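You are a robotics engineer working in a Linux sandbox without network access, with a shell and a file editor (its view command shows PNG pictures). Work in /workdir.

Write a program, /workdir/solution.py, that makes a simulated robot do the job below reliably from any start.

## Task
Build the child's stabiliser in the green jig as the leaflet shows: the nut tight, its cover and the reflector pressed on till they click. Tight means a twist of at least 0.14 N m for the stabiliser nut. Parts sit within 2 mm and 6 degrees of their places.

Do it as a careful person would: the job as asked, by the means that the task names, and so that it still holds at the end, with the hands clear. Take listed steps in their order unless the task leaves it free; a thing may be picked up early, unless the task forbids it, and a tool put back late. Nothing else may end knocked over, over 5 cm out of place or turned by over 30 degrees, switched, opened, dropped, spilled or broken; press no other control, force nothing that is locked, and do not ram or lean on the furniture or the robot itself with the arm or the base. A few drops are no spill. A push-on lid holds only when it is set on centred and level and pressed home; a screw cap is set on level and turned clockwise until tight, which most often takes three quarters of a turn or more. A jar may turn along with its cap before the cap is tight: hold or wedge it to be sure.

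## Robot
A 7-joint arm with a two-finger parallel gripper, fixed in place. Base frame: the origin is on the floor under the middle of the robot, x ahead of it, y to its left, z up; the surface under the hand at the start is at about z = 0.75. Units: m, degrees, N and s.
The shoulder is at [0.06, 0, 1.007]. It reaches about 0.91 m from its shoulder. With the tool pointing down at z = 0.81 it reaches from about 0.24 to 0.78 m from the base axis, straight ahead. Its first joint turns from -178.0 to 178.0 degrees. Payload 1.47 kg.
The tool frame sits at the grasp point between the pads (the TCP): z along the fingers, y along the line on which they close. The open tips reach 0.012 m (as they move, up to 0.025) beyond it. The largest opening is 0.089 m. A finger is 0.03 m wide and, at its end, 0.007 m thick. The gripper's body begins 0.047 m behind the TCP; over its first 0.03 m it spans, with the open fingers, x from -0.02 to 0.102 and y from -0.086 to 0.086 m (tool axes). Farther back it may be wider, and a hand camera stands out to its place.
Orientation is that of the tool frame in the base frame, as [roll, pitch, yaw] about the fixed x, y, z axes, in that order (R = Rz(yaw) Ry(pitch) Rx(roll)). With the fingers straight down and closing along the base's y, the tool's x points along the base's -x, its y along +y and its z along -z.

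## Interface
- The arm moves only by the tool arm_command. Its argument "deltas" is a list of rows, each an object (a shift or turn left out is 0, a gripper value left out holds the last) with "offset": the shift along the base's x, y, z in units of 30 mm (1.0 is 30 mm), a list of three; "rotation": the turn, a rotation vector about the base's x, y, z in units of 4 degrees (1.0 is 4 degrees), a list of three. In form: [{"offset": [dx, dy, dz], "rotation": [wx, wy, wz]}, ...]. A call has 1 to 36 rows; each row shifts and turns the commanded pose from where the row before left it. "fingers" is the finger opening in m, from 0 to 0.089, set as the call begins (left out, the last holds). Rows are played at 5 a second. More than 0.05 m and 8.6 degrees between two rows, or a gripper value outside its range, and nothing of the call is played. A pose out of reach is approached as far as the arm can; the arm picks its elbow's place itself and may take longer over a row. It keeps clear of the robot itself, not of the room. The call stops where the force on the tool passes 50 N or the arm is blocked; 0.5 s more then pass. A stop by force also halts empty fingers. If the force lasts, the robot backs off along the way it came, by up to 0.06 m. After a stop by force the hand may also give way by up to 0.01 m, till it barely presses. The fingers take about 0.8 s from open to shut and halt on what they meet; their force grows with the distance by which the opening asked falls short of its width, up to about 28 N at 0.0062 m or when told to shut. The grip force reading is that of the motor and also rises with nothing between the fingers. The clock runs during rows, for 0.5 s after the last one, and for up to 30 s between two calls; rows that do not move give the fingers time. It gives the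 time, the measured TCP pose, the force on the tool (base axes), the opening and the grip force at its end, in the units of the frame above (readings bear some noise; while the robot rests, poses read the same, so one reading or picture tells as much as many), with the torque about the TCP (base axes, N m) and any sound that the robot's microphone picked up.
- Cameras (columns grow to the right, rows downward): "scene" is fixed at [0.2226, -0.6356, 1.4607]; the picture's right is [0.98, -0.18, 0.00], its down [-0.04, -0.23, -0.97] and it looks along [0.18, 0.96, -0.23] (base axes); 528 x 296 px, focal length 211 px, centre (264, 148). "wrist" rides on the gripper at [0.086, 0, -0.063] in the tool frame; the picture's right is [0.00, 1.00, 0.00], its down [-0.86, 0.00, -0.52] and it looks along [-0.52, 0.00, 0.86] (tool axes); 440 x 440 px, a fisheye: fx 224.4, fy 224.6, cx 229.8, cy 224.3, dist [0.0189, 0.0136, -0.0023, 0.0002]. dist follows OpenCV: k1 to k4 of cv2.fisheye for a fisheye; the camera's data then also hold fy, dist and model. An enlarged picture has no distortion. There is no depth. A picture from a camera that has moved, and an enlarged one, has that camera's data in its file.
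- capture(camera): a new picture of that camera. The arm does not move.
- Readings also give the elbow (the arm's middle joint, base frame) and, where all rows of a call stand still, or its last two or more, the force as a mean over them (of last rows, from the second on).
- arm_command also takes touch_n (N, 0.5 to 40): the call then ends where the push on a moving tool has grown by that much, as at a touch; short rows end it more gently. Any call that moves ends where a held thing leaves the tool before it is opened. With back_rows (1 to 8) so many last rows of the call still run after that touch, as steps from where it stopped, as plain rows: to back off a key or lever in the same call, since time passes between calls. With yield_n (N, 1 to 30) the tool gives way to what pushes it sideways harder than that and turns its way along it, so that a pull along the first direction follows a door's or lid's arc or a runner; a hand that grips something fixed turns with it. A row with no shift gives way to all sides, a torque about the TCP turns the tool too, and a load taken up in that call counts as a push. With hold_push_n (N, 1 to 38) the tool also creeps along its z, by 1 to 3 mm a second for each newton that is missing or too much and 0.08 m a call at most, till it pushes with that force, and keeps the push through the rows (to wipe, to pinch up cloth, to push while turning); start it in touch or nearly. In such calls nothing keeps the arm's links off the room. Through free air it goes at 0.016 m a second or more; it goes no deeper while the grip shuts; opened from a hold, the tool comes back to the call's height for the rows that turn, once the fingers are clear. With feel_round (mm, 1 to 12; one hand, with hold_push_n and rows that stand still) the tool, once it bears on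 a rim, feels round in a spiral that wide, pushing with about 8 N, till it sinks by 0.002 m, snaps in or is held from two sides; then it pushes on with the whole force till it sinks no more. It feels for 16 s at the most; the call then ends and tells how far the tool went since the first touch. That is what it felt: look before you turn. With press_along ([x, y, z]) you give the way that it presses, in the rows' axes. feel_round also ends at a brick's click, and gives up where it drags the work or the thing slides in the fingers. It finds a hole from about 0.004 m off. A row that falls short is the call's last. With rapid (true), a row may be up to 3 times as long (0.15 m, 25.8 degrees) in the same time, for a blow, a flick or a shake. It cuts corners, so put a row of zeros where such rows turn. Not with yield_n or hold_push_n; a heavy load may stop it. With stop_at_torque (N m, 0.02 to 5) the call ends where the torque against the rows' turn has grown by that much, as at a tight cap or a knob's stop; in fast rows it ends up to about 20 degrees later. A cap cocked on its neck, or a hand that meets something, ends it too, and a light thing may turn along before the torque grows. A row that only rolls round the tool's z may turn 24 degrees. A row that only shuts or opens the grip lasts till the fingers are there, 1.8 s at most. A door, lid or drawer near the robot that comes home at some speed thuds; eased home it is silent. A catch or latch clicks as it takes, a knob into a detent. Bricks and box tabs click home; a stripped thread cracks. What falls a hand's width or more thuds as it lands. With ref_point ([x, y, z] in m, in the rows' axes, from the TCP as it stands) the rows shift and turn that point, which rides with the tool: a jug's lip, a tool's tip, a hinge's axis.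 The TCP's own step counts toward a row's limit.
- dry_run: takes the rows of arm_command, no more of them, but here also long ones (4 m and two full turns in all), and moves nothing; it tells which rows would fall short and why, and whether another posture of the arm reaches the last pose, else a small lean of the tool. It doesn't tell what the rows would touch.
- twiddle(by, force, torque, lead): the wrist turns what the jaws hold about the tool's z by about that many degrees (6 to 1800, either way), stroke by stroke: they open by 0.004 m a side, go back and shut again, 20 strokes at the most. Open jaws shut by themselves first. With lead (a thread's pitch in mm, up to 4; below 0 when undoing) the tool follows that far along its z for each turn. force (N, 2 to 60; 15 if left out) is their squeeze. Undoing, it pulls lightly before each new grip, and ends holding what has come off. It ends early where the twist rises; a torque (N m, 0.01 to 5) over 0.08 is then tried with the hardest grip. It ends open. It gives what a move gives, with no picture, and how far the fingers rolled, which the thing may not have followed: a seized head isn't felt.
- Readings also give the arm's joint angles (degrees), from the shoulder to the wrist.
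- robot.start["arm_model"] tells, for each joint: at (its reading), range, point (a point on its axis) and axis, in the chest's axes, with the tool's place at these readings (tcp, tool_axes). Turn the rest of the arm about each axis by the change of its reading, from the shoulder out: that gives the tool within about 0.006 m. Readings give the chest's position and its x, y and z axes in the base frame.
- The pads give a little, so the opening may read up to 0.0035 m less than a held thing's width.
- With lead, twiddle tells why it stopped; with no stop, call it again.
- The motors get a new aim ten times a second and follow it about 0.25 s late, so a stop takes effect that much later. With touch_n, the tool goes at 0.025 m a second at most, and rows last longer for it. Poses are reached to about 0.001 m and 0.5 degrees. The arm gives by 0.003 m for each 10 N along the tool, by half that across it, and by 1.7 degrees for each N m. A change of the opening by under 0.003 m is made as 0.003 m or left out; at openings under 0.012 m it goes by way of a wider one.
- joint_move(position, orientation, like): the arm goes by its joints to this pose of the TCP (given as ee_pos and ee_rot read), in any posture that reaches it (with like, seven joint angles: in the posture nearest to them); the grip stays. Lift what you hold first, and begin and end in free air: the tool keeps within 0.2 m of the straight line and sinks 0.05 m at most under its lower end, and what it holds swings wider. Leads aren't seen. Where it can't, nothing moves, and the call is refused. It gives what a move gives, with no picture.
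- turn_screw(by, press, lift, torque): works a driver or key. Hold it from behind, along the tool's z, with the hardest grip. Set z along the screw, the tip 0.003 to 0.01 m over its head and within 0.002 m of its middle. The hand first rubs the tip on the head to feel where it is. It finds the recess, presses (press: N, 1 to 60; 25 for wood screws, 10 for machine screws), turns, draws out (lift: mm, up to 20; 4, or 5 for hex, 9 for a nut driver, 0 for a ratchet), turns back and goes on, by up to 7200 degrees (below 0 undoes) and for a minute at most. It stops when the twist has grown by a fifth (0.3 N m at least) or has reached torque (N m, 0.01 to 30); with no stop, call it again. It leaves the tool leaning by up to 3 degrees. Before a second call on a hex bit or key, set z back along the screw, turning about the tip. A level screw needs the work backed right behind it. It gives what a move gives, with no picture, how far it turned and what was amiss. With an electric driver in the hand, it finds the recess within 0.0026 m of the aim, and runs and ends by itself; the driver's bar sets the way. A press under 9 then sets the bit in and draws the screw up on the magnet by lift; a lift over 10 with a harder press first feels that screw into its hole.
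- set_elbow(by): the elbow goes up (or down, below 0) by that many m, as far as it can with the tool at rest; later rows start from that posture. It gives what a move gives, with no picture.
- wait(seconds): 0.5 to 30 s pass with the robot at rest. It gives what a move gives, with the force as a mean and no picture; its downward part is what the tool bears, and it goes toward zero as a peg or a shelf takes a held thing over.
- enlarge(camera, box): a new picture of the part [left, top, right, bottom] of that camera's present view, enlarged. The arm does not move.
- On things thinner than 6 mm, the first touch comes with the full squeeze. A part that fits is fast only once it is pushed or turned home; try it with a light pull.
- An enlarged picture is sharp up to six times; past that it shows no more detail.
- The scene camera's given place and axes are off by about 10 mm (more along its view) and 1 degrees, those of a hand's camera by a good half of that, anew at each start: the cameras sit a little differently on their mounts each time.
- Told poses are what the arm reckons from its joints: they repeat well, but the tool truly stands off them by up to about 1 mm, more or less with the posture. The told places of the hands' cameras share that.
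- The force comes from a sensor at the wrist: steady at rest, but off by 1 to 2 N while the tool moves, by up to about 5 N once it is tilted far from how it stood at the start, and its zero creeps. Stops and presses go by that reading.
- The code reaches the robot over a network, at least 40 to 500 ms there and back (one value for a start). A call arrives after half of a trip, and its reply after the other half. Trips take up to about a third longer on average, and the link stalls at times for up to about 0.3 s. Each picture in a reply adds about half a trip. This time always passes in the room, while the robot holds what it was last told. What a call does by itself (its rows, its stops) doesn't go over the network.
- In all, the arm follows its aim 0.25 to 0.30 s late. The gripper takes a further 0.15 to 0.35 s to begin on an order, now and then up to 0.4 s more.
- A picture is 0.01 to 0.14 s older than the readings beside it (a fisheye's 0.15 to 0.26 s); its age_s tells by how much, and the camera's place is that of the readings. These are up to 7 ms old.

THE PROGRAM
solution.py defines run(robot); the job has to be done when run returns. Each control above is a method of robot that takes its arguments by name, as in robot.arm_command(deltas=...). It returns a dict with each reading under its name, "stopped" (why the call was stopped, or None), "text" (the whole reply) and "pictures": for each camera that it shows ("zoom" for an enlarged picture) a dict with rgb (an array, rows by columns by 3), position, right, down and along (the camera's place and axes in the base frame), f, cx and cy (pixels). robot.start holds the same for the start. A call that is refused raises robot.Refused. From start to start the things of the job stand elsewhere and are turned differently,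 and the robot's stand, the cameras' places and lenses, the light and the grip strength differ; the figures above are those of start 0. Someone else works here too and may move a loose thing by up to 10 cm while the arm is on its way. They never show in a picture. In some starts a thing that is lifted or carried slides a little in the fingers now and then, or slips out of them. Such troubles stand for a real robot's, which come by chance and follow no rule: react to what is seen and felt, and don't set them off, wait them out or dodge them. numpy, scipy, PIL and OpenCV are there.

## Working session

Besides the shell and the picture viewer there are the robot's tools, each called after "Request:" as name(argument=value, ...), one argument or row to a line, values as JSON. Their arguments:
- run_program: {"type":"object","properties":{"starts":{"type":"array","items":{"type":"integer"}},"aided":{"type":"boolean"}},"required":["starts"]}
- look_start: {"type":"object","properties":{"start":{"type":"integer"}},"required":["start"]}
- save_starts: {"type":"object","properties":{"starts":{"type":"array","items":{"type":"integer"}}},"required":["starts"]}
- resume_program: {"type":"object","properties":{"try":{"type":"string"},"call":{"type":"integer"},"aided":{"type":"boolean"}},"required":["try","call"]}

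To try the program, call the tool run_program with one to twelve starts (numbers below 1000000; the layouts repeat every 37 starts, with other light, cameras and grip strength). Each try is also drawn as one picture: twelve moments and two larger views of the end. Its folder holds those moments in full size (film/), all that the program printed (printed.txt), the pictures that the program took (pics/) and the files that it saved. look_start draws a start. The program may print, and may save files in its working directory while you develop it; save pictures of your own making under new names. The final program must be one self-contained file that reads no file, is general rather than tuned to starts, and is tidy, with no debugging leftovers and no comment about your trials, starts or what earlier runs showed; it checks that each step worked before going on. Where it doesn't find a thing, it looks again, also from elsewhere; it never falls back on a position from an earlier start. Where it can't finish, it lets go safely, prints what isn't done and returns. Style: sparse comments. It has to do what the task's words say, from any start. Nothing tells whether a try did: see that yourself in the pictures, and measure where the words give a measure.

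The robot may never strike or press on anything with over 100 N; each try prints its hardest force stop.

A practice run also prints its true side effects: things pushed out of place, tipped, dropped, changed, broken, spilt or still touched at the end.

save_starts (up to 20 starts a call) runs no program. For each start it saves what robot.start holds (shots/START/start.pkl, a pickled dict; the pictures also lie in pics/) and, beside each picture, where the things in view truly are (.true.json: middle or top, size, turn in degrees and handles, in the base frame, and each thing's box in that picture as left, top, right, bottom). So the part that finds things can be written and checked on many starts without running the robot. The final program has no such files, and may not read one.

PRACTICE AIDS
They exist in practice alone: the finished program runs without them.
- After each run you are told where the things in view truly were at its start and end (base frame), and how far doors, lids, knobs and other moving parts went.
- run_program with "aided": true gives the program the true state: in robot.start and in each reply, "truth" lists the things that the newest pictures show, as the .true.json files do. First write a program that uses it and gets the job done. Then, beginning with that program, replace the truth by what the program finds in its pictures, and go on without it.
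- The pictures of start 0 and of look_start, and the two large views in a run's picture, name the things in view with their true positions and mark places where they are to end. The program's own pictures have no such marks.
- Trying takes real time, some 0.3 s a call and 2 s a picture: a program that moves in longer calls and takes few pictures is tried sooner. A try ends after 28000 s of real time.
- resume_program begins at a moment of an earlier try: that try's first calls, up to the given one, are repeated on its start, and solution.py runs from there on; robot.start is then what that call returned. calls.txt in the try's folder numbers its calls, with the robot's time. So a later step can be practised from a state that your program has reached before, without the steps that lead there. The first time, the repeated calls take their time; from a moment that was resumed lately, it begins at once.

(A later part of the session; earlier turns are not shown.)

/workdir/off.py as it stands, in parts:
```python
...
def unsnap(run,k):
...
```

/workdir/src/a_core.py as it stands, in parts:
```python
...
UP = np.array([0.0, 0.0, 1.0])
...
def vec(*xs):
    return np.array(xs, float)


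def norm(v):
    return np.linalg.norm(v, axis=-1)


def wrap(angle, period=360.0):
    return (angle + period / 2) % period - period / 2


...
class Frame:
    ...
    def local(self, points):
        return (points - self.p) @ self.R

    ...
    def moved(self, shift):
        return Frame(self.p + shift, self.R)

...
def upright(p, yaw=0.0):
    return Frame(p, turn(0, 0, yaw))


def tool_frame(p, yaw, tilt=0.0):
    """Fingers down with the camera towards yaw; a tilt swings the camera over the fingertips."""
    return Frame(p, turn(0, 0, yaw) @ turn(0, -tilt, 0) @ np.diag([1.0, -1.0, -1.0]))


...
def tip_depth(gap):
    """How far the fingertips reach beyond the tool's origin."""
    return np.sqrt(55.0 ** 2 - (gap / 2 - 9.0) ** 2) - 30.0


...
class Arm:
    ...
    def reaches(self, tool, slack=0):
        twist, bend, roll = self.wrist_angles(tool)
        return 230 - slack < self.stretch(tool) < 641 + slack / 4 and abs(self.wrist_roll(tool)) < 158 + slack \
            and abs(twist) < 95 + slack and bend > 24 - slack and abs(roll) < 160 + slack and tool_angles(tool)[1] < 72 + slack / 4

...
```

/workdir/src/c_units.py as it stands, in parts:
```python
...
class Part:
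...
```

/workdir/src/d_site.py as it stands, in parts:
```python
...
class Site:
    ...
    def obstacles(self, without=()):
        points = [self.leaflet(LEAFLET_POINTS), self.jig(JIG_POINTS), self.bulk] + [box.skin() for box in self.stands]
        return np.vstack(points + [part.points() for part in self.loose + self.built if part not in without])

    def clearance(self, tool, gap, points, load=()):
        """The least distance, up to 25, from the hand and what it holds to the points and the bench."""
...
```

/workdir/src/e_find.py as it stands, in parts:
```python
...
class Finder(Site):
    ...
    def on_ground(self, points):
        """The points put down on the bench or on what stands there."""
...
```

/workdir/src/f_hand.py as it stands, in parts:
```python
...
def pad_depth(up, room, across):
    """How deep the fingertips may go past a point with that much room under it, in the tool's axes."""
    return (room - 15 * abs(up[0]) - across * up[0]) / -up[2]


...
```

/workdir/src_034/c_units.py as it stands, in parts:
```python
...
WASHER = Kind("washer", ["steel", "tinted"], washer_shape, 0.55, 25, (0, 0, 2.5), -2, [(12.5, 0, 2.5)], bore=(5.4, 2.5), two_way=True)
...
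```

```bash
cd /workdir && cat src/f_hand.py
```

```text
# ---------------------------------------------------------------- picking and placing

TILTS = (0, 10, -10, 20, -20, 30, 38, 45, 52, 60)
Plan = namedtuple("Plan", "tool gap room rough")


def pad_depth(up, room, across):
    """How deep the fingertips may go past a point with that much room under it, in the tool's axes."""
    return (room - 15 * abs(up[0]) - across * up[0]) / -up[2]


def tilt_of(up):
    return np.degrees(np.arctan2(up[0], -up[2]))


def squared(grip, kind, centring=1):
    """The part's frame in the tool once the pads have set it square and drawn it to the middle."""
    pivot, axis = grip(kind.grip), np.cross((0, 1, 0), grip.R[:, 2])
    return spins(grip, (np.degrees(np.arcsin(grip.R[1, 2])),), pivot, axis / norm(axis))[0].moved(-pivot * (0, centring, 0))


class Hand(Finder):
    def __init__(self, robot):
        super().__init__(robot)
        self.held = self.grip = None
        self.best_support = 0.0
        self.failed_grips = []

    def grips(self, part, rough):
        """The tool frames from which the fingers can close on the part, with their merits.
        A rough grip is only good for moving the part to a better place."""
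        kind, axis, point = part.kind, part.frame.R[:, 2], part.frame(part.kind.grip)
        height = max(2.5, point[2] - self.on_ground(point)[2])
        leans = 12 < part.frame.lean < 168
        if kind is LEG:
            best, period, offsets = part.frame.yaw + 180, 360, (0,)
        elif leans:
            best, period, offsets = bearing(axis), 180, [half + off for half in (0, 180) for off in (range(-24, 25, 6) if rough else (0,))]
        else:
            best, period, offsets = part.frame.yaw + 30, kind.period * (kind is NUT), range(0, 360, 5 if rough else 10)
        for offset, tilt in product(offsets, TILTS + (56, 64) * rough):
            R = tool_frame(point, best + offset, tilt).R
            own_tilt, roll = tilt_of(axis @ R), self.arm.wrist_roll(Frame(point, R))
            merit = -abs(own_tilt) / 2 - abs(tilt) / 10 - abs(roll + 60) / 50 - max(0, abs(roll) - 150) / 4
            merit -= abs(wrap(offset, period)) / 2 if period else 0
            merit -= 12 * sum(norm(turn_of(R @ tool.R.T)) < 18 and norm(tool.p - point) < 60 for tool in self.failed_grips)
            for across in (0, 5, -5, 9, -9, 12, -12):
                depth = min(14, pad_depth(R[2], height - min(1.5, height / 5), across))
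                if abs(own_tilt) < 66:
                    depth = min(depth, pad_depth(axis @ R, kind.grip[2] - kind.low, across))
                if depth > 1.8:
                    tool = Frame(point - R @ vec(across, 0, tip_depth(kind.width) - depth), R)
                    yield merit + 3 * min(depth, 15 - abs(across), 6) + depth / 4 - abs(across) / 4, tool

    def plan_pick(self, part, more=np.zeros((0, 3)), rough=False):
        """The best way to take the part. Where it is hemmed in, the hand stands aside and one closing
        finger sweeps it to the middle."""
        arm, width, slack = self.arm, part.kind.width, 13 * rough
        points, own = np.vstack([self.obstacles([part]), more]), part.points()
        points = points[points[:, 2] > self.on_ground(part.frame(part.kind.grip))[2] + 0.5]
        points, clutter = (p[norm(p - part.middle) < 420] for p in (points, self.clutter))
        sides = (0,) if self.on_stand(part) or part.frame.lean > 12 and not rough else (0, 9, -9, 18, -18, 27, -27)
        options = [(merit + spare / 2 - abs(side) / 2 - 8 * (side != 0), tool, side, width + spare + 2 * abs(side))
                   for merit, tool in self.grips(part, rough) if arm.stretch(tool) < 655 for side in sides for spare in (14, 7)[rough:]]
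        best, plan = -np.inf, None
        for merit, tool, side, gap in sorted(options, key=lambda option: -option[0]):
            if merit + 34 <= best:
                break
            tool, need, room = tool.moved(tool.R[:, 1] * side), max(1.2, (best - merit - 10) / 3), 8
            if gap > OPEN or self.clearance(tool, gap, points[::11]) <= need or not arm.reaches(tool, slack):
                continue
            for up, opening in [(0, gap), (0, width), (0, (gap + width) / 2)] + list(product((8, 18, 35, 60, 90), (gap, width))):
                room = min(room, self.clearance(arm.pulled_in(tool.moved(UP * up)), opening, points))
                if room <= need:
                    break
            else:
                merit += 3 * room + 2 * min(self.clearance(tool, gap, clutter), 5)
                if merit > best and arm.reaches(tool.moved(UP * 40), slack) and self.clearance(tool.moved(UP * 4), gap, own) > 1:
                    best, plan = merit, Plan(tool, gap, room, rough)
        return plan

    def lower(self, goal, touch=4):
        """Goes gently to the goal; tells whether it got there untouched."""
        near = goal.moved(UP * 4)
        if self.arm.tool.p[2] > near.p[2] + 2 and not self.arm.move(near, step=4.0, touch_n=touch):
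            return False
        return self.arm.move(goal, step=1.5, touch_n=touch)

    def pick(self, part):
        """Takes the part up; tells whether the grip is good enough to mount it with."""
        kind, arm = part.kind, self.arm
        above = self.measure(part)
        plan = self.plan_pick(part)
        if plan is None or plan.room < 3:
            plan = max(plan, self.plan_pick(part, rough=True), key=lambda plan: plan.room - plan.rough if plan else -1)
        failures = sum(norm(tool.p - part.middle) < 40 for tool in self.failed_grips)
        if plan is None or failures % 4 == 3 and plan.room < 8:
            self.failed_grips.append(part.frame)
            self.drag(part)
            raise Trouble(f"the fingers cannot close on the {kind.name} where it lay")
        self.failed_grips.append(plan.tool)
        arm.fingers(plan.gap)
        self.go(plan.tool.moved(UP * (part.points()[:, 2].max() - part.frame(kind.grip)[2] + 28)))
        self.forget(part)
        seen = self.pinpoint(part, above)
        tool = upright(seen(kind.grip), wrap(seen.yaw - part.frame.yaw) * bool(kind.period)) * plan.tool.moved(-part.frame(kind.grip))
        part.frame = seen
        thin = seen(kind.grip)[2] - self.on_ground(seen(kind.grip))[2] < 4
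        if not self.lower(tool.moved(-UP * 7 * thin), 4):
            if arm.tool.p[2] > tool.p[2] + 2.5:
                raise Trouble(f"the fingers met something beside the {kind.name}")
            arm.shift(UP * (0.1 + max(0, tip_depth(kind.width) - tip_depth(arm.gap)) if thin else 1.0))
        grip = arm.tool.inverse() * part.frame
        arm.fingers(0)
        self.held, self.grip, self.best_support = part, squared(grip, kind), 0.0
        self.check_grip()
        if part.frame.lean < 45:
            self.regauge(5.0 if part.fallen and part.frame.lean > 1 else 0.3)
        on_bolt = self.built and norm((part.frame.p - self.jig.p)[:2]) < 12
        arm.shift(UP * max(20, self.level + 90 - part.frame.p[2] if on_bolt else 0), step=5)
        self.check_grip()
        self.failed_grips.pop()
        return not plan.rough and part.frame.lean < 45

    def plan_drag(self, part):
        """The shut hand's pose on top of the part and a free way along which to draw it into the open, or None."""
        arm, own, points = self.arm, part.points(), self.obstacles([part])
        points = points[norm(points - part.middle) < 420]
        walls = cKDTree(points[points[:, 2] > own[:, 2].min() + 2])
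        tall = cKDTree(points[points[:, 2] > own[:, 2].min() + 12, :2])
        top, options = own[own[:, 2] > own[:, 2].max() - 1.5], []
        for heading, length in product(range(0, 360, 20), (45, 25)):
            way = upright((0, 0, 0), heading)(length, 0, 0)
            rooms = [walls.query(own + way * share)[0].min() for share in (0, 0.2, 0.5, 1)]
            if min(rooms) > min(rooms[0] - 0.5, 4) and self.jig.local(own + way)[:, 1].min() > BENCH_FRONT + 20:
                gain = min(tall.query((part.middle + way)[:2])[0], 70) - norm(part.middle + way - arm.shoulder) / 10
                for point in (top.mean(0), (top.mean(0) + 2 * top[np.argmax(top @ way)]) / 3):
                    for yaw, tilt in product(range(0, 360, 15), TILTS):
                        tool = tool_frame(point, yaw, tilt) * Frame((15 * np.sign(tilt), 0, -tip_depth(0)))
                        options.append((gain - abs(tilt) / 10 - abs(arm.wrist_roll(tool)) / 50, len(options), tool, way))
        for _, _, tool, way in sorted(options, reverse=True):
            poses = [tool.moved(way * share) for share in (0, 0.5, 1)] + [arm.pulled_in(tool.moved(UP * up)) for up in (12, 30, 60)]
            if arm.reaches(tool, 10) and self.clearance(tool, 0, points[::11]) > 2 and self.clearance(tool.moved(UP * 2), 0, own) > 0 \
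                    and all(self.clearance(pose, 0, points) > 2 and arm.reaches(pose, 10) for pose in poses):
                return tool, way
        return None

    def drag(self, part):
        arm, plan = self.arm, self.plan_drag(part)
        if plan:
            tool, way = plan
            arm.fingers(0)
            self.go(tool.moved(UP * 25))
            if not self.lower(tool.moved(-UP * 8), 4) and arm.tool.p[2] < tool.p[2] + 4:
                arm.shift(way, step=3, touch_n=15)
            arm.shift(UP * 25, step=8)
        self.forget(part)

    def pinpoint(self, part, above):
        """The part's frame from the earlier picture and one taken just before the grip."""
        kind, view, screens = part.kind, self.look_at(part, 14), self.screens()
        slack = vec(2, 2, 0.7, 0, 0, 3 * bool(kind.period or part.frame.lean > 12)) + vec(0, 0, 0.5, 1, 1, 0) * (kind is LEG)
        frame = search(view, kind.shape, [part.frame], grid_of(2.1, 0.15), screens)
        frame, _ = fit([above, view], kind.shape, frame, slack, (0.7, 0.4, 0.3), screens, prior=part.frame)
        if fit([view], kind.shape, frame, slack / 10, (0.4,), screens)[1] > (0.3 if part.frame.lean > 45 else 0.55):
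            return frame
        ray = (part.middle - above.eye.p) / norm(part.middle - above.eye.p)
        frame = search(view, kind.shape, [part.frame], np.arange(-16, 12, 0.3)[:, None] * ray, screens)
        frame, _ = fit([above, view], kind.shape, frame, slack + (0, 0, 3, 4, 4, 0), (1.5, 1.0, 0.5, 0.3), screens)
        if fit([view], kind.shape, frame, slack / 10, (0.4,), screens)[1] < (0.3 if part.fallen else 0.45):
            raise Trouble(f"the {kind.name} is no longer where it was")
        return frame

    def holds(self):
        return abs(self.arm.gap - self.held.kind.width) < 4

    def check_grip(self):
        if not self.holds():
            raise Trouble(f"the {self.held.kind.name} is not in the fingers")

    def regauge(self, tilt_slack=0.3):
        """Finds how the part now sits in the fingers."""
        self.check_grip()
        part, kind = self.held, self.held.kind
        part.frame = self.arm.tool * self.grip
        view = self.camera.close(part.frame(25, 0, 4), 46) if kind is LEG else self.look_at(part)
        was, y = view.tool * squared(self.grip, kind, 0), view.tool.R[:, 1]
        axis = was.R[:, 2]
        axes, spin = np.c_[np.cross(y, axis), y, axis], 3 * (kind in (BOLT, NUT, LEG))
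        starts = spins(was, range(0, 60, 4) if kind.period == 60 else (0,), axis=axis)
        frame = search(view, kind.shape, starts, grid_of(2, 0.2, *axes.T[:2]))
        slack = (1.5, 0.5, 1.0 if kind is WASHER else 0.15, 0, tilt_slack, spin * (kind is not LEG))
        frame, support = fit([view], kind.shape, frame, slack, (0.6, 0.4, 0.3), axes=axes)
        moved = self.best_support > 0 and norm(frame(kind.grip) - was(kind.grip)) > 1.5
        if moved or support < max(0.62, 0.85 * self.best_support):
            ray = (was(kind.grip) - view.eye.p) / norm(was(kind.grip) - view.eye.p)
            shifts = np.array([ray * a + np.cross(y, ray) * b for a in range(-12, 19, 2) for b in np.arange(-16, 16, 0.3)])
            slid = search(view, kind.shape, spins(was, range(-40, 41, 4), was(kind.grip), y), shifts)
            slid, slid_support = fit([view], kind.shape, slid, (3, 0.5, 3, 0, 4, spin), (0.6, 0.4, 0.3), axes=axes)
            if slid_support > support + (0.02 if self.best_support else 0.12):
                frame, support = slid, slid_support
        self.best_support = max(self.best_support, support)
        x, y, z = view.tool.local(frame(kind.body)).T
        pinched = (np.abs(x) < 17) & (np.abs(y) > kind.width / 2 - 1.5) & (z < tip_depth(kind.width) + 1)
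        if support < max(0.35, 0.68 * self.best_support) or not pinched.any():
            raise Trouble(f"the {kind.name} sits badly in the fingers")
        part.frame, self.grip = frame, view.tool.inverse() * frame

    def tool_for(self, frame):
        return frame * self.grip.inverse()

    def best_of(self, frames, lifts):
        """Of these places for the held part, the one that suits the hand best, or None."""
        arm, points, options = self.arm, self.obstacles(), []
        for frame in frames:
            tools = [self.tool_for(frame.moved(UP * up)) for up in lifts]
            if all(arm.reaches(tool) for tool in tools):
                room = [self.clearance(tool, arm.gap + 9, points) for tool in tools]
                if min(room) > -0.5:
                    side = abs(wrap(tool_angles(tools[0])[0] - self.jig.yaw - 180))
                    options.append((np.minimum(room, 12).sum() - side / 40, len(options), frame))
        return max(options)[2] if options else None

    def load(self):
        return [box.at(self.grip) for box in self.held.kind.boxes]

    def carry(self, frame):
        self.go(self.tool_for(frame), self.load())

    def release(self):
        """Opens the fingers and gives the part that they held."""
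        part, self.held = self.held, None
        part.frame, part.fallen = self.arm.tool * self.grip, False
        self.last_seen[part.kind] = part.middle
        self.arm.fingers(max(self.arm.gap, part.kind.width) + 9)
        return part

    def plan_rest(self):
        """A free place for the held part, as upright as the hand allows, or else lying so that it is easily stood up."""
        kind, points = self.held.kind, np.vstack([self.obstacles(), self.clutter])
        spots, axis = self.free_spots(kind), -self.grip.R[1] * np.sign(tilt_of(self.grip.R[:, 2]))
        leans = [0, 5, 10, 15] + [25, 35] * int(kind.size < kind.width) + list(range(90, 181, 10))

        def handy(frame):
            tool = tool_frame(frame(kind.grip) + UP * 20, bearing(frame.R[:, 2]) + 180, 55)
            return self.arm.reaches(tool, -5) and self.clearance(tool.moved(UP * 10), OPEN / 2, points) > 8

        for lean, spot in product(leans, spots):
            R = turn(*axis * lean)
            frame = Frame(spot - R @ kind.middle * (1, 1, 0) - UP * (kind.body @ R[2]).min(), R)
            frames = [frame for frame in spins(frame, range(0, 360, 15), spot)
                      if (lean != 90 or handy(frame))
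                      and self.jig.local(frame(kind.body))[:, 1].min() > BENCH_FRONT + 15
                      and min(box.at(frame).distance(points).min() for box in kind.boxes) > 4]
            frame = self.best_of(frames, (0, 30))
            if frame:
                return frame
        raise Lost(f"the {kind.name} cannot be put down")

    def put_down(self):
        frame = self.plan_rest()
        self.carry(frame.moved(UP * 18))
        self.lower(self.tool_for(frame.moved(-UP * 15)), 3)
        part = self.release()
        self.arm.rest()
        self.arm.shift(UP * 45, step=10)
        if frame.lean < 12:
            self.note(Part(part.kind, upright(frame.p, frame.yaw)))
```

```bash
cd /workdir && cat src/g_job.py; cat mk.sh dev.py off.py chaos.py lg.sh t29.py
```

```text
# ---------------------------------------------------------------- the job

# Each part's foot is lowered from the entry, where it meets the assembly, to where it stops; it ends at its seat.
Step = namedtuple("Step", "name kind x entry stop seat")
STEPS = [Step("bolt", BOLT, 0, 17.3, 12.5, 12.5),
         Step("first washer", WASHER, 0, 77, 21, 18.4),
         Step("bush", BUSH, 0, 77, 21.5, 21.5),
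         Step("wheel", WHEEL, 0, 77, 20.9, 20.9),
         Step("second washer", WASHER, 0, 77, 57, 55),
         Step("leg", LEG, 0, 77, 58.5, 58.5),
         Step("third washer", WASHER, 0, 77, 64, 61.5),
         Step("nut", NUT, 0, 77, 73.5, 64.3),
         Step("cover", COVER, 0, 73, 66.2, 64.5),
         Step("reflector", REFLECTOR, REFLECTOR_HOLE, 61.5, 58.5, 56.5)]
TIGHT = 0.2
ATTEMPTS = 14


class Job(Hand):
    def __init__(self, robot):
        super().__init__(robot)
        self.todo = list(STEPS)
        self.placed = None
        self.clicks = self.vain_searches = 0

    def build(self):
        self.persist(self.find_way_about, "finding the jig and the parts", 3)
        while self.todo:
            self.placed, self.clicks, self.vain_searches = None, self.arm.clicks, 0
            self.persist(self.mount, self.todo[0].name, ATTEMPTS)
            self.todo.pop(0)

    def persist(self, action, name, attempts):
        for _ in range(attempts):
            try:
                return action()
            except (Trouble, self.arm.robot.Refused) as trouble:
                print(f"{name}: {trouble}")
                self.arm.rest()
        raise Lost(f"{name}: too many attempts")

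    def wanted(self):
        return [step.kind for step in self.todo]

    def find_way_about(self):
        self.find_jig()
        self.calibrate()
        self.survey(self.wanted())

    def mount(self):
        step = self.todo[0]
        self.free_hand()
        if not self.placed:
            self.check_assembly(step)
        if not self.placed:
            self.find_missing()
            self.clear_way()
            self.fetch(step.kind)
            self.insert(step)
        if step.kind is NUT:
            self.tighten(step)
        if step.kind in (COVER, REFLECTOR):
            self.press_home(step)

    def free_hand(self):
        """Brings the hand up and empty, whatever went wrong before."""
        if self.held and not self.holds():
            self.release()
        if self.clearance(self.arm.tool, self.arm.gap, self.obstacles(), self.load() if self.held else ()) < 10:
            on_axis = norm((self.arm.tool.p - self.jig.p)[:2]) < 70
            self.arm.shift(UP * max(20, self.level + (135 if on_axis else 80) - self.arm.tool.p[2]), step=8)
        if self.held:
            self.put_down()

    def find_missing(self):
        """Where a search finds nothing or a stand has moved, the whole bench is taken in anew."""
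        for _ in range(4):
            kind = next((kind for kind in self.wanted() if self.lacks(kind)), None)
            if kind is None:
                return
            expected, part = self.last_seen.get(kind), self.seek(kind)
            self.vain_searches += part is None
            if self.vain_searches > 2:
                raise Lost(f"the {kind.name} is nowhere to be seen")
            if part is None or self.on_stand(part) and expected is not None and norm(part.middle - expected) > 15:
                self.survey(self.wanted())
        raise Trouble("parts are missing")

    def lacks(self, kind):
        return sum(part.kind is kind for part in self.loose) < self.wanted().count(kind)

    def seat(self, step, height):
        return self.jig * Frame((step.x, 0, height))

    def clear_way(self):
        """Moves aside the parts that the wheel and the leg would cover or hem in."""
        coming = [Part(step.kind, self.seat(step, step.seat)) for step in self.todo if step.kind in (WHEEL, LEG)]
        if len(coming) < 2:
            return
        points = np.vstack([part.points() for part in coming])
        for part in [part for part in self.loose if part.kind not in (BOLT, BUSH, WHEEL, LEG, self.todo[0].kind)]:
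            away = norm((part.middle - self.jig.p)[:2])
            if away < 130 and not self.on_stand(part):
                plan = self.plan_pick(part, points) if away > 62 + part.kind.size else None
                if plan is None or plan.room < 3:
                    self.pick(part)
                    self.put_down()
        self.find_missing()

    def fetch(self, kind):
        """Takes up a part of this kind; one that lies or is hard to get at is first stood up in the open."""
        for _ in range(4):
            parts = [part for part in self.loose if part.kind is kind]
            if self.pick(min(parts, key=lambda part: (self.on_stand(part), norm(part.middle - self.arm.shoulder)))):
                return
            self.put_down()
            self.find_missing()
        raise Trouble(f"the {kind.name} does not stay upright")

    def height(self):
        return (self.arm.tool * self.grip).p[2] - self.level

    def plan_seat(self, step):
        frames = spins(self.seat(step, step.stop), range(0, 360, step.kind.period or 10))
        seat = self.best_of(frames, (2, step.entry - step.stop + 2, step.entry - step.stop + 20))
        if seat is None:
            raise Trouble(f"the {step.kind.name} needs another grip")
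        return seat

    def insert(self, step):
        kind, arm, rise = step.kind, self.arm, step.entry - step.stop
        self.carry(self.plan_seat(step).moved(UP * (rise + 15)))
        self.regauge()
        seat = self.plan_seat(step)
        self.carry(seat.moved(UP * (rise + 15)))
        self.lower(self.tool_for(seat.moved(UP * (rise + 2.5))))
        for attempt in range(3):
            self.regauge()
            arm.move(self.tool_for(seat.moved(UP * (rise + 2))), step=1.5, touch_n=4)
            if self.slide_on(step, attempt == 0):
                break
            arm.shift(UP * max(2, step.entry + 3 - self.height()), step=3)
        else:
            raise Trouble(f"the {kind.name} does not go on")
        if kind in (COVER, REFLECTOR) and arm.clicks == self.clicks:
            if self.height() < step.stop - 3.3:
                raise Trouble(f"the {kind.name} does not meet its seat")
            arm.shift(-UP * 14, step=1.0, touch_n=30)
        self.release()
        arm.shift(UP * (rise + 30))
        self.confirm(step, [self.camera.close(seat(kind.middle), kind.size * 1.1 + 12)])
        if not self.placed:
            raise Trouble(f"the {kind.name} is not seen on its seat")

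    def descend(self, step):
        """Lowers the part till it touches; gives how far it is from its stop."""
        self.check_grip()
        self.arm.shift(UP * (step.stop - 4 * (step.kind is not WASHER) - self.height()), step=1.5, touch_n=4)
        self.check_grip()
        return self.height() - step.stop

    def slide_on(self, step, first):
        """Tells whether the part got down to its stop. One that touches at another height than
        expected sits nearer to or farther from the camera than it seemed."""
        arm, rise = self.arm, step.entry - step.stop
        short = self.descend(step)
        if short < min(4, 0.3 * rise):
            return True
        if first and short > 0.6 * rise and 1.5 < abs(short - rise) < 7:
            ray = self.grip(step.kind.grip) - self.camera.mount.p
            self.grip = self.grip.moved(ray * (rise - short) / (arm.tool.R[2] @ ray))
            return False
        arm.play(still(8), hold_push_n=8, feel_round=3, press_along=[0, 0, -1])
        if not arm.reply["stopped"] and self.height() > step.stop + short - 1.5:
            return False
        return arm.clicks > self.clicks or self.descend(step) < min(4, 0.6 * rise)

    def find_on_axis(self, step, views, top):
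        """The part's frame where it sits on its axis, from its seat up to the top height, and the share of it found."""
        kind, post = step.kind, [POST.at(self.jig)]
        frames = spins(self.seat(step, step.seat), range(0, 60, 4) if kind.period == 60 else range(-3, 4) if kind is LEG else (0,))
        shifts = np.array([shift + UP * z for z in np.arange(-2, top - step.seat, 0.3) for shift in grid_of(0.5, 0.5)])
        frame = rank(views, kind.shape, frames, shifts, post)[0]
        return fit(views, kind.shape, frame, (0.5, 0.5, 1, 0.5, 0.5, 1.0 * bool(kind.period)), boxes=post)

    def confirm(self, step, views):
        """Counts the part as placed if the views show it on its seat."""
        frame, support = self.find_on_axis(step, views, step.stop + 3)
        if support > step.kind.bar and step.seat - 2.5 < frame.p[2] - self.level < step.stop + (4.5 if len(views) == 1 else 3):
            self.placed = Part(step.kind, frame)
            self.built.append(self.placed)

    def check_assembly(self, step):
        """A part that left the fingers over its seat may have fallen into place, or hang on the bolt."""
        kind, seat = step.kind, Part(step.kind, self.seat(step, step.seat))
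        if not self.lacks(kind) or kind not in self.last_seen or norm((self.last_seen[kind] - seat.middle)[:2]) > 30:
            return
        self.arm.fingers(OPEN)
        views = self.look_round(seat.middle + UP * (step.entry - step.seat) / 2, kind.size * 1.1 + 40)
        if len(views) < 2:
            raise Trouble("the assembly cannot be looked at")
        self.confirm(step, views)
        if not self.placed:
            leaning = [spun for lean in (0, 6, 12, 20, 30) for spun in spins(seat.frame * Frame((0, 0, 0), turn(0, lean, 0)), range(0, 360, 360 // (lean // 2 + 1)))]
            shifts = np.array([shift + UP * z for z in np.arange(step.stop - step.seat + 2, step.entry - step.seat + 3, 1.0) for shift in grid_of(3, 1)])
            frame = rank(views, kind.shape, leaning, shifts, blur=0.6)[0]
            frame, support = fit(views, kind.shape, frame, (2, 2, 2, 5, 5, 20 * bool(kind.period)), (1.5, 1.0, 0.5, 0.3))
            if support > kind.bar and frame.p[2] - self.level > step.stop + 1.5:
                self.note(Part(kind, frame, fallen=True))

    def tool_over(self, point, gap, yaws):
        """An upright tool with its fingertips at the point, turned the way that leaves it most room."""
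        points = self.obstacles([self.placed])
        tools = [tool_frame(point + UP * tip_depth(gap), yaw) for yaw in yaws]
        tools = [tool for tool in tools if self.arm.reaches(tool) and abs(self.arm.wrist_roll(tool)) < 120]
        if not tools:
            raise Trouble("the hand cannot reach over the assembly")
        return max(tools, key=lambda tool: min(self.clearance(tool.moved(UP * 10), gap + 9, points), 12)
                   - abs(wrap(tool_angles(tool)[0] - self.jig.yaw - 180)) / 40)

    def look_again(self, step):
        """Measures the placed part anew, from where the hand is or else from all round."""
        part = self.placed
        frame, support = self.find_on_axis(step, [self.look_at(part, 14)], step.stop + 4)
        if support < part.kind.bar:
            frame, support = self.find_on_axis(step, self.look_round(part.middle, part.kind.size + 30) or [self.look_at(part)], step.stop + 4)
        if support < part.kind.bar - 0.1:
            self.unseat()
        part.frame = frame
        return frame.p[2] - self.level

    def unseat(self):
        part, self.placed = self.placed, None
        self.built.remove(part)
        self.last_seen[part.kind] = part.middle
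        raise Trouble(f"the {part.kind.name} is not on its seat")

    def tighten(self, step):
        arm, nut = self.arm, self.placed
        for _ in range(6):
            tool = self.tool_over(nut.frame(0, 0, NUT.low), NUT.width, nut.frame.yaw + np.arange(30, 360, 60))
            arm.fingers(NUT.width + 9)
            self.go(tool.moved(UP * 25))
            self.lower(tool)
            stopped = arm.twiddle(by=1800, force=15, torque=TIGHT, lead=1.5)["stopped"] or ""
            height = self.look_again(step)
            if "torque asked" in stopped:
                if height < step.seat + 3.5:
                    return
                self.lower(self.tool_over(nut.frame(0, 0, NUT.low), NUT.width, [tool_angles(arm.tool)[0]]))
                arm.twiddle(by=-180, force=30, lead=-1.5)
                self.look_again(step)
        raise Trouble("the nut is not tight")

    def press_home(self, step):
        """Presses the part from above with the shut fingers, unless it has clicked and sits home."""
        arm, part = self.arm, self.placed
        if arm.clicks > self.clicks and part.frame.p[2] - self.level < step.seat + 1.5:
            return
        tool = self.tool_over(part.frame(0, 0, part.kind.body[:, 2].max()), 0, self.jig.yaw + np.arange(0, 360, 30))
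        self.go(tool.moved(UP * 25))
        arm.fingers(0)
        self.lower(tool.moved(-UP * 5))
        if arm.tool.p[2] > tool.p[2] + 4:
            self.unseat()
        arm.shift(-UP * 18, step=1.0, touch_n=34)
        arm.shift(UP * 35)
        arm.fingers(part.kind.width + 9)
        if self.look_again(step) > step.seat + (2 if arm.clicks > self.clicks else 0.8):
            raise Trouble(f"the {part.kind.name} did not click home")

    def stand_clear(self):
        """Lets go of anything still held, on whatever is under it, and lifts the hand away."""
        arm = self.arm
        arm.rest()
        if self.held:
            arm.shift(UP * min(-1, self.level + 20 - arm.tool.p[2]), step=4, touch_n=3)
            self.release()
        arm.move(arm.pulled_in(arm.tool.moved(UP * max(20, self.level + 220 - arm.tool.p[2]))), step=15)


def run(robot):
    job = Job(robot)
    try:
        job.build()
        print("The stabiliser is built.")
    except (Lost, robot.Refused) as reason:
        print(f"Not done: {', '.join(step.name for step in job.todo)} ({reason})")
    job.stand_clear()
#!/bin/bash
cd /workdir; cat src/[a-g]_*.py dev.py "$@" > solution.py; python3 -m pyflakes solution.py 2>/dev/null | grep -v redefinition | head
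python3 -c "import ast;ast.parse(open('/workdir/solution.py').read())"

import pickle,time
np.set_printoptions(precision=1,suppress=True,linewidth=190)
_log=open('log.txt','w')
def log(*a): print(*a,file=_log,flush=True)
_fit=fit; _n=[0]
def _draw(view,pts,img):
    for p in view.project(pts):
        if np.isfinite(p).all() and abs(p).max()<5000: cv2.circle(img,(int(round(p[0]*8)),int(round(p[1]*8))),6,(255,0,0),-1,cv2.LINE_AA,3)
def dump(v): return dict(rgb=v.rgb,told=(v.told.p,v.told.R),eye=(v.eye.p,v.eye.R),tool=(v.tool.p,v.tool.R),gap=v.gap,focal=v.focal,centre=v.centre,dist=v.dist)
import sys
def fit(views,shape,frame,*a,**k):
    F,s=_fit(views,shape,frame,*a,**k)
    if shape not in (jig_shape,sheet_shape,socket_shape) and sys._getframe(1).f_code.co_name!='<genexpr>':
        v=views[-1]; img=v.rgb.copy(); _draw(v,F(v.outline(shape,F)[::2,:3]),img); _n[0]+=1
        who=sys._getframe(1).f_code.co_name
        cv2.imwrite(f'o{_n[0]:03d}_{shape.__self__.name}_{who}_{int(s*100)}.jpg',img[...,::-1])
        pickle.dump((dump(v),(frame.p,frame.R),(F.p,F.R)),open(f'v{_n[0]:03d}.pkl','wb'))
        log(f'     o{_n[0]:03d} {who} {shape.__self__.name} {s:.2f}',JOB[0].jig.local(F.p),f'lean {F.lean:.0f} moved',JOB[0].arm.tool.R.T@(F.p-frame.p))
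    return F,s
JOB=[None]
def _extra(r):
    known=('time','ee_pos','ee_rot','wrist_force','mean force','ft_torque','finger_gap','grasp_force','joint angles','elbow','chest position','chest axes','text','pictures','truth','stopped','stops so far')
    return {k:v for k,v in r.items() if k not in known and 'joints allow' not in k and 'stopped in' not in k}
_play=Arm.play
def play(s,steps,**k):
    ok=_play(s,steps,**k); j=JOB[0]
    if j and j.jig and ('touch_n' in k or 'feel_round' in k) and (not ok or 'feel_round' in k or k['touch_n']>10):
        log('      push',k.get('touch_n','feel'),'foot' if j.held else 'tip',j.jig.local((s.tool*j.grip).p if j.held else s.tool(0,0,tip_depth(s.gap))),'F',s.force,'gap',round(s.gap,1))
    return ok
Arm.play=play
_read=Arm.read
def read(s,r):
    x=_extra(r); st=r.get('stopped') or ''
    if hasattr(s,'reply') and (x or (st and 'changed by as much' not in st)): log('      reply',r['time'],st[:110],str(x).replace('out of reach, approached as far as the arm can','OOR')[:90],np.round(r['joint angles']) if 'reach' in str(x) else '')
    return _read(s,r)
Arm.read=read
def _plain(x):
    if isinstance(x,Kind): return ('K',x.name)
    if isinstance(x,Step): return ('S',x.name)
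    if isinstance(x,(Frame,Box,Part,Arm,Camera,Job,View)): return ('O',type(x).__name__,{k:_plain(v) for k,v in vars(x).items() if k not in ('robot','reply','smooth') and not (k=='arm' and isinstance(x,Camera))})
    if isinstance(x,list): return [_plain(v) for v in x]
    if isinstance(x,dict): return ('D',[(_plain(k),_plain(v)) for k,v in x.items()])
    return x
_k=[0]
def snap(s):
    _k[0]+=1; pickle.dump(_plain(s),open(f's{_k[0]}.pkl','wb')); return f's{_k[0]}'
def _wrap(cls,name,after=None):
    f=getattr(cls,name)
    def g(s,*a,**k):
        JOB[0]=s; t=time.process_time()
        if not after: log(f'[{s.arm.reply["time"]:.0f}s] {name}',*[getattr(x,'name',None) or x.kind.name for x in a])
        try: r=f(s,*a,**k)
        except (Trouble,Lost) as e: log('  TROUBLE in',name,e,snap(s) if not hasattr(e,'s') else ''); e.s=1; raise
        if after: log(f'  {name} cpu {time.process_time()-t:.1f}',after(s,r,*a))
        return r
    setattr(cls,name,g)
for _m in ('insert','pick','put_down','seek','press_home','drag'): _wrap(Job,_m)
_wrap(Job,'plan_drag',lambda s,r,*a:r and (np.round(tool_angles(r[0])),s.jig.R.T@r[1]))
_wrap(Job,'calibrate',lambda s,r:(s.jig.p,round(s.jig.yaw,1)))
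_wrap(Job,'survey',lambda s,r,*a:' '.join(p.kind.name[:4]+str(s.jig.local(p.frame.p).round().astype(int).tolist()).replace(' ','')+(f'^{p.frame.lean:.0f}' if p.frame.lean>1 else '') for p in s.loose)+f' clutter {len(s.clutter)} bulk {len(s.bulk)}')
_wrap(Job,'plan_pick',lambda s,r,p,*a:p.kind.name+' '+(f'angles {np.round(tool_angles(r[0]))} gap {r[1]} room {r[2]:.1f}{" ROUGH"*r[3]} pad {r[0].local(p.frame(p.kind.grip))}' if r else 'None'))
_sight=Finder.map_bench
def map_bench(s,sights):
    pickle.dump(dict(views=[dump(x.view) for x in sights],jig=(s.jig.p,s.jig.R),leaflet=(s.leaflet.p,s.leaflet.R),tint=s.bench_tint,built=[(p.kind.name,p.frame.p,p.frame.R) for p in s.built]),open(f'survey{_n[0]}.pkl','wb'))
    return _sight(s,sights)
Finder.map_bench=map_bench
NAMES={'stabiliser axle bolt':'bolt','stabiliser washer':'washer','brass wheel bush':'bush','pink stabiliser wheel':'wheel','white stabiliser leg':'leg','stabiliser nut':'nut','black nut cover':'cover','round orange reflector':'reflector'}
TRUTH=[[]]
_init=Arm.__init__
def _arm_init(s,robot):
    en=robot.enlarge
    def enlarge(**k):
        r=en(**k); TRUTH[0]=r.get('truth') or []; return r
    robot.enlarge=enlarge; _init(s,robot)
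Arm.__init__=_arm_init
def _true(s,part):
    t=[x for x in TRUTH[0] if NAMES.get(x['name'])==part.kind.name]
    if not t: return ''
    x=min(t,key=lambda x:norm(vec(*x['centre'])*1e3-part.middle))
    return f"true-est {vec(*x['centre'])*1e3-part.middle} tilt {x['tilt']} est {part.frame.lean:.0f}"
_wrap(Job,'measure',lambda s,r,p:_true(s,p))
_wrap(Job,'regauge',lambda s,r,*a:_true(s,s.held)+f' gap {s.arm.gap:.1f}')

_fp=find_pose
def find_pose(sights,kind,guess,known,boxes,floor):
    F,sup=_fp(sights,kind,guess,known,boxes,floor); j=JOB[0]; level=j.level; _n[0]+=1; ims=[]
    for x in sights:
        img=x.view.rgb.copy()
        if F: _draw(x.view,F(x.view.outline(kind.outline,F)[::2,:3]),img)
        ims.append(img)
    cv2.imwrite(f'o{_n[0]:03d}_{kind.name}_locate_{int(sup*100)}.jpg',np.hstack(ims)[...,::-1])
    pickle.dump(dict(views=[dump(x.view) for x in sights],kind=kind.name,guess=guess,known=known,boxes=[(b.span,b.frame.p,b.frame.R) for b in boxes],level=level,tint=j.bench_tint,truth=TRUTH[0]),open(f'l{_n[0]:03d}.pkl','wb'))
    log(f'     o{_n[0]:03d} LOCATE {kind.name} guess',j.jig.local(guess),f'{sup:.2f}',*((j.jig.local(F(kind.middle)),_true(j,Part(kind,F)) or f'lean {F.lean:.0f}') if F else ()))
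    return F,sup
_wrap(Job,'plan_rest',lambda s,r:f'{s.jig.local(r.p)} lean {r.lean:.0f} tool {np.round(tool_angles(s.tool_for(r)))}')
_sc=Job.stand_clear
def stand_clear(s):
    _sc(s)
    if s.jig:
        try:
            s.arm.fingers(OPEN); s.go(s.viewpoint(s.jig(30,0,60),150,s.jig.R@vec(0,-95,0))); cv2.imwrite('end.jpg',s.camera.close(s.jig(40,0,55),110).rgb[...,::-1])
            log('END',s.arm.clicks,*[f"{NAMES[x['name']]}{s.jig.local(vec(*x['centre'])*1e3).round(1).tolist()}" for x in TRUTH[0] if x['name'] in NAMES])
        except Trouble: pass
Job.stand_clear=stand_clear

_tg=Arm.tangled
def tangled(s):
    t=_tg(s); d=s.joints[4:]-s.wrist_angles(s.tool)
    if t or abs(d[2])>25: log('      POSTURE',t,s.joints.round(),s.wrist_angles(s.tool).round())
    return t
Arm.tangled=tangled

_re=Arm.raise_elbow
def raise_elbow(s):
    r=s.reply; _re(s)
    if s.reply is not r: log('      ELBOW',r['elbow'],s.reply['elbow'],np.round(r['joint angles']),s.joints.round(),'dt %.1f'%(s.reply['time']-r['time']),'moved',vec(*s.reply['ee_pos'])*1e3-vec(*r['ee_pos'])*1e3)
Arm.raise_elbow=raise_elbow
import pickle,glob,sys,time
for f in sorted(glob.glob('/workdir/src/*.py')): exec(compile(open(f).read(),f,'exec'))
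np.set_printoptions(precision=2,suppress=True,linewidth=170)
from PIL import Image
def mk(d):
    v=View.__new__(View)
    v.rgb=d['rgb']; v.smooth=cv2.GaussianBlur(v.rgb.astype(np.float32),(0,0),0.8)
    v.told=Frame(*d['told']); v.eye=Frame(*d['eye']); v.tool=Frame(*d['tool']); v.gap=d['gap']; v.focal=d['focal']; v.centre=d['centre']; v.dist=d['dist']
    return v
def load(run):
    L=pickle.load(open(f'/workdir/runs/{run}/log.pkl','rb'))
    L['cal']=[mk(d) for d in L['cal']]
    L['views']=[(mk(a),mk(b)) for a,b in L['views']]
    L['jig']=Frame(*L['jig']); L['leaflet']=Frame(*L['leaflet'])
    return L
RUNS=['009_start0']+[f'010_start{k}' for k in (1,2,4,7,8,9,12,13,16,18)]
def draw(view,pts,img=None,k=2,col=(255,0,0),r=1):
    if img is None: img=cv2.resize(view.rgb,None,fx=k,fy=k,interpolation=cv2.INTER_CUBIC)
    for p in (view.project(pts)+0.5)*k-0.5:
        if np.isfinite(p).all() and abs(p).max()<5000: cv2.circle(img,(int(round(p[0]*8)),int(round(p[1]*8))),r*6,col,-1,cv2.LINE_AA,3)
    return img
def sheet(ims,cols,size=None,out='/workdir/pics/a.png'):
    if size: ims=[cv2.resize(i,(size,int(size*i.shape[0]/i.shape[1])),interpolation=cv2.INTER_AREA if size<i.shape[1] else cv2.INTER_CUBIC) for i in ims]
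    h=max(i.shape[0] for i in ims); w=max(i.shape[1] for i in ims)
    o=np.zeros((h*((len(ims)+cols-1)//cols),w*cols,3),np.uint8)
    for k,i in enumerate(ims): o[k//cols*h:k//cols*h+i.shape[0],k%cols*w:k%cols*w+i.shape[1]]=i
    Image.fromarray(o).save(out)
import json
def pic(path,E=Frame((0,0,0)),gap=88):
    d=json.load(open(path+'.json')); d=dict(d); d['rgb']=np.array(Image.open(path+'.png').convert('RGB'))
    return d
NAMES={'stabiliser axle bolt':BOLT,'stabiliser washer':WASHER,'brass wheel bush':BUSH,'pink stabiliser wheel':WHEEL,'white stabiliser leg':LEG,'stabiliser nut':NUT,'black nut cover':COVER,'round orange reflector':REFLECTOR}
def truth(L):
    o=[]
    for x in L['truth']:
        if x['name'] in NAMES:
            k=NAMES[x['name']]; F=upright((x['centre'][0]*1e3,x['centre'][1]*1e3,x['foot_top_z'][0]*1e3),x['yaw'])
            o.append(Part(k,F*Frame((-76,0,0)) if k is LEG else F))
    return o
def screens(L): return [SHEET.at(L['leaflet']*SHEET_SLOPE),POST.at(L['jig'])]
def survey(run,k):
    d=pickle.load(open(f'/workdir/runs/{run}/survey{k}.pkl','rb')); d['views']=[mk(v) for v in d['views']]; d['jig']=Frame(*d['jig']); d['leaflet']=Frame(*d['leaflet']); return d
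def crop(v,p,r,size=300):
    x,y=v.project(p); h=r*v.scale(p); k=size/2/h
    return cv2.warpAffine(v.rgb,np.array([[k,0,size/2-k*x],[0,k,size/2-k*y]]),(size,size),flags=cv2.INTER_CUBIC)

def unsnap(run,k):
    def un(x):
        if isinstance(x,list): return [un(v) for v in x]
        if isinstance(x,tuple) and x and isinstance(x[0],str):
            if x[0]=='K': return globals()[x[1].upper()]
            if x[0]=='S': return [s for s in STEPS if s.name==x[1]][0]
            if x[0]=='D': return {un(a):un(b) for a,b in x[1]}
            if x[0]=='O':
                o=object.__new__(globals()[x[1]]); vars(o).update({k:un(v) for k,v in x[2].items()}); return o
        return x
    s=un(pickle.load(open(f'/workdir/runs/{run}/s{k}.pkl','rb'))); s.camera.arm=s.arm; return s

SALT=1; CHANCE=0.45; MOST=5
_go=Site.go; _rng=[None]; _dropped=[]
def go(s,goal,load=()):
    arm=s.arm
    if _rng[0] is None: _rng[0]=np.random.default_rng(int(abs(s.jig.p[:2]).sum())//5*5+SALT)
    if load and norm(goal.p-arm.tool.p)>40 and len(_dropped)<MOST and s.held.kind not in _dropped and _rng[0].random()<CHANCE:
        way=s.route(goal,load); k=int(_rng[0].integers(0,len(way))); _dropped.append(s.held.kind)
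        if k: arm.follow(way[:k])
        rest=way[k:k+3]; a=arm.aim
        log('  CHAOS drop',s.held.kind.name,s.jig.local((arm.tool*s.grip).p).round())
        arm.play([(q.p-p.p,turn_of(q.R@p.R.T)) for p,q in zip([a]+rest,rest)]+still(3),fingers=(arm.gap+7)/1000)
        arm.fingers(0); raise Trouble("chaos")
    return _go(s,goal,load)
Site.go=go
#!/bin/bash
grep -vE "^     o[0-9]+ (pinpoint|measure|regauge) .* (0\.[6-9][0-9]|1\.00) |regauge cpu|measure cpu|pick (bolt|washer|bush|wheel|leg|nut|cover|refl)|reply [0-9.]+ +\{'hardest|survey cpu|calibrate cpu" runs/$1/log.txt | sed 's/  */ /g; s/\[ /[/g; s/ \]/]/g' | cut -c1-${2:-130}
from off import *
s=unsnap('034_start0',2)
F=upright(s.jig(-10.4,25.5,34.7)); p=Part(WASHER,F,True); t=time.time()
for r in (0,1):
    pl=s.plan_pick(p,rough=bool(r)); print(pl and (np.round(tool_angles(pl.tool)),pl.gap,pl.room,pl.tool.local(F(WASHER.grip))),time.time()-t)
s=unsnap('034_start9',2)
for p in s.loose: print(p.kind.name,s.jig.local(p.frame.p))
print(s.jig.local(s.arm.tool.p),tool_angles(s.arm.tool),s.arm.gap,s.jig.local(s.failed_grips[-1].p),tool_angles(s.failed_grips[-1]),s.jig.local(s.leaflet.p),s.jig.yaw)
```

```bash
cd /workdir && cat ev.py; cat sub.py; cat t30.py; (nohup python3 ev.py > ev.out 2>&1 &); python3 t29.py
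```

```text
exec(open('/workdir/off.py').read())
import os
from multiprocessing import Pool
cv2.setNumThreads(1)
def un(x):
    if isinstance(x,list): return [un(v) for v in x]
    if isinstance(x,tuple) and x and isinstance(x[0],str):
        if x[0]=='K': return globals()[x[1].upper()]
        if x[0]=='F': return Kind(x[1],[],None,0,0,(0,0,0),0,x[2])
        if x[0]=='S': return [s for s in STEPS if s.name==x[1]][0]
        if x[0]=='D': return {un(a):un(b) for a,b in x[1]}
        if x[0]=='O':
            o=object.__new__(globals()[x[1]]); vars(o).update({k:un(v) for k,v in x[2].items()}); return o
    return x
def sample(f):
    d=pickle.load(open(f,'rb')); s=un(d['job']); s.camera.arm=s.arm
    for k,v in dict(finds=[]).items():
        if not hasattr(s,k): setattr(s,k,v)
    s.fakes=[p for p in s.loose if p.kind.from_above is None]
    s.loose=[p for p in s.loose if p.kind.from_above is not None or p.kind.name not in ('leg','wheel')]
    return d,s,globals()[d['kind'].upper()],[mk(v) for v in d['views']]
def one(f):
    d,s,kind,views=sample(f); t=d['truth']; c=vec(*t['centre'])*1e3; t0=time.process_time()
    name=f.split('/')[-2][:3]+'_'+f.split('/')[-2].split('start')[1]+'_'+f[-6:-4]
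    if len(views)<2 or c[2]<700: return name,kind.name,None
    sights=[s.sight(v) for v in views]
    F,sup=s.pose_of(kind,sights,d['guess']) if hasattr(s,'pose_of') else find_pose(sights,kind,d['guess'],s.known(),s.screens(),s.on_ground)
    ims=[draw(v,F(v.outline(kind.outline,F)[::2,:3]),k=1) if F else v.rgb for v in views]
    cv2.imwrite(f'/workdir/pics/ev/{name}.jpg',np.hstack(ims)[...,::-1])
    if F is None: return name,kind.name,(999,999,0,t['tilt'],0,0,s.jig.local(c))
    tl=t['tilt']; dl=abs(F.lean-tl)
    if kind.two_way: dl=min(dl,abs(180-F.lean-tl))
    return name,kind.name,(norm(F(kind.middle)-c),dl,sup,tl,F.lean,time.process_time()-t0,s.jig.local(c),SHOWN.get(id(F),9) if "SHOWN" in globals() else 9)
if __name__=='__main__':
    os.makedirs('/workdir/pics/ev',exist_ok=True)
    fs=sorted(glob.glob('/workdir/runs/*/d[0-9][0-9].pkl'))
    if len(sys.argv)>1: fs=[f for f in fs if any(a in (f.split('/')[-2][:3]+'_'+f.split('/')[-2].split('start')[1]+'_'+f[-6:-4]) or a==pickle.load(open(f,'rb'))['kind'] for a in sys.argv[1:])]
    with Pool(2) as p: R=p.map(one,fs,1)
    good={}
    for n,k,r in sorted(R,key=lambda r:r[1]):
        if r is None: continue
        ok=r[0]<3.5 and r[1]<9
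        good.setdefault(k,[]).append((ok,r[2],r[5],r[-1] if len(r)>7 else 9))
        if not ok: print(n,k,'err %.1f dl %.0f sup %.2f true %.0f est %.0f'%r[:5],r[6].round())
    for k,v in good.items(): print(k,sum(x[0] for x in v),'/',len(v),'sup',np.round(sorted(x[1] for x in v if x[0]),2)[:6],'cpu %.1f'%max(x[2] for x in v),'shown',np.round(sorted(x[3] for x in v if x[0]),2)[:4])
def sub(p,*pairs):
    s=open(p).read()
    for a,b in pairs:
        assert s.count(a)==1,(p,a,s.count(a))
        s=s.replace(a,b)
    open(p,'w').write(s)
from off import *
ims=[]
for f in (glob.glob('runs/034_start7/o*wheel_measure*')[0],glob.glob('runs/034_start7/o*wheel_pinpoint*')[0]):
    r,b=f.rsplit('/',1); d,_,F=pickle.load(open(f'{r}/v{b[1:4]}.pkl','rb')); v=mk(d); F=Frame(*F)
    img=draw(v,F(ring(44,21,60)[:,:3]),k=1.7,col=(0,0,255)); img=draw(v,F(ring(44,13.8,60)[:,:3]),img,k=1.7,col=(0,255,0)); img=draw(v,F(ring(15,13.8,30)[:,:3]),img,k=1.7,col=(0,255,0)); ims.append(img)
sheet(ims,2)
None 3.113248586654663
None 7.669023513793945
nut [-218.42  164.45    0.16]
cover [-133.5  -78.5    0. ]
reflector [406.5  59.5   0. ]
[-229.63   98.93   95.93] (np.float64(30.774118070969905), np.float64(15.000021816641112)) 24.0 [-219.2   169.42   28.98] (np.float64(54.08555799201923), np.float64(10.0)) [64.7  67.23  0.  ] -44.81735140300849
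```

```bash
cd /workdir && cat > t31.py <<'E'
from off import *
s=unsnap('034_start0',2)
F=upright(s.jig(-10.4,25.5,34.7)); p=Part(WASHER,F,True)
print([(q.kind.name,s.jig.local(q.frame.p)) for q in s.built], s.on_ground(F.p)[2]-s.level)
points=s.obstacles([p]); points=points[points[:,2]>s.on_ground(F(WASHER.grip))[2]+0.5]; points=points[norm(points-F.p)<300]
pt=F(WASHER.grip); res=[]
for yaw in range(0,360,5):
  for tilt in (20,25,30,34,38,42,45,52):
    R=tool_frame(pt,yaw,tilt).R
    for across in (12,-12,13.5,-13.5,14.5,-14.5):
        d=pad_depth(R[2],2.0,across)
        if d<1.0: continue
        tool=Frame(pt-R@vec(across,0,tip_depth(25)-d),R)
        room=min(s.clearance(tool.moved(UP*up),g,points) for up in (0,8,18,35) for g in (25,32))
        res.append((room,wrap(yaw-s.jig.yaw),tilt,across,d,s.arm.reaches(tool,13)))
res.sort(reverse=True)
for r in res[:25]: print(np.round(r,1))
E
python3 t31.py
```

```text
[('bolt', array([-0.4 ,  0.  , 13.74])), ('washer', array([ 0.02,  0.57, 19.4 ])), ('bush', array([-0.35,  0.19, 23.81])), ('wheel', array([-0.69, -0.19, 21.32]))] 35.12396531087745
[  0.9 109.8  38.  -13.5   1.4   0. ]
[  0.6 109.8  42.  -14.5   2.2   0. ]
[  0.3 109.8  45.  -14.5   2.3   0. ]
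[  0.3 109.8  42.  -13.5   1.3   0. ]
[  0.2 114.8  38.  -13.5   1.4   0. ]
[  0.1 109.8  45.  -13.5   1.3   0. ]
[  0.1 109.8  38.  -14.5   2.1   0. ]
[  0.1 109.8  34.  -13.5   1.4   0. ]
[  0.1 104.8  38.  -13.5   1.4   0. ]
[ -0.2 114.8  42.  -14.5   2.2   0. ]
[ -0.2 114.8  42.  -13.5   1.3   0. ]
[ -0.2 114.8  45.  -14.5   2.3   0. ]
[ -0.3 104.8  42.  -14.5   2.2   0. ]
[ -0.3 104.8  34.  -13.5   1.4   0. ]
[ -0.3 104.8  38.  -14.5   2.1   0. ]
[ -0.5 114.8  34.  -13.5   1.4   1. ]
[ -0.5 114.8  34.  -14.5   2.1   1. ]
[ -0.5 114.8  38.  -14.5   2.1   0. ]
[ -0.6 109.8  34.  -14.5   2.1   0. ]
[ -0.6 114.8  30.  -13.5   1.4   1. ]
[ -0.6 119.8  38.  -13.5   1.4   1. ]
[ -0.7 109.8  30.  -13.5   1.4   1. ]
[ -0.8 114.8  45.  -13.5   1.3   0. ]
[ -0.8  99.8  38.  -13.5   1.4   0. ]
[ -0.8 109.8  30.  -14.5   2.    1. ]
```

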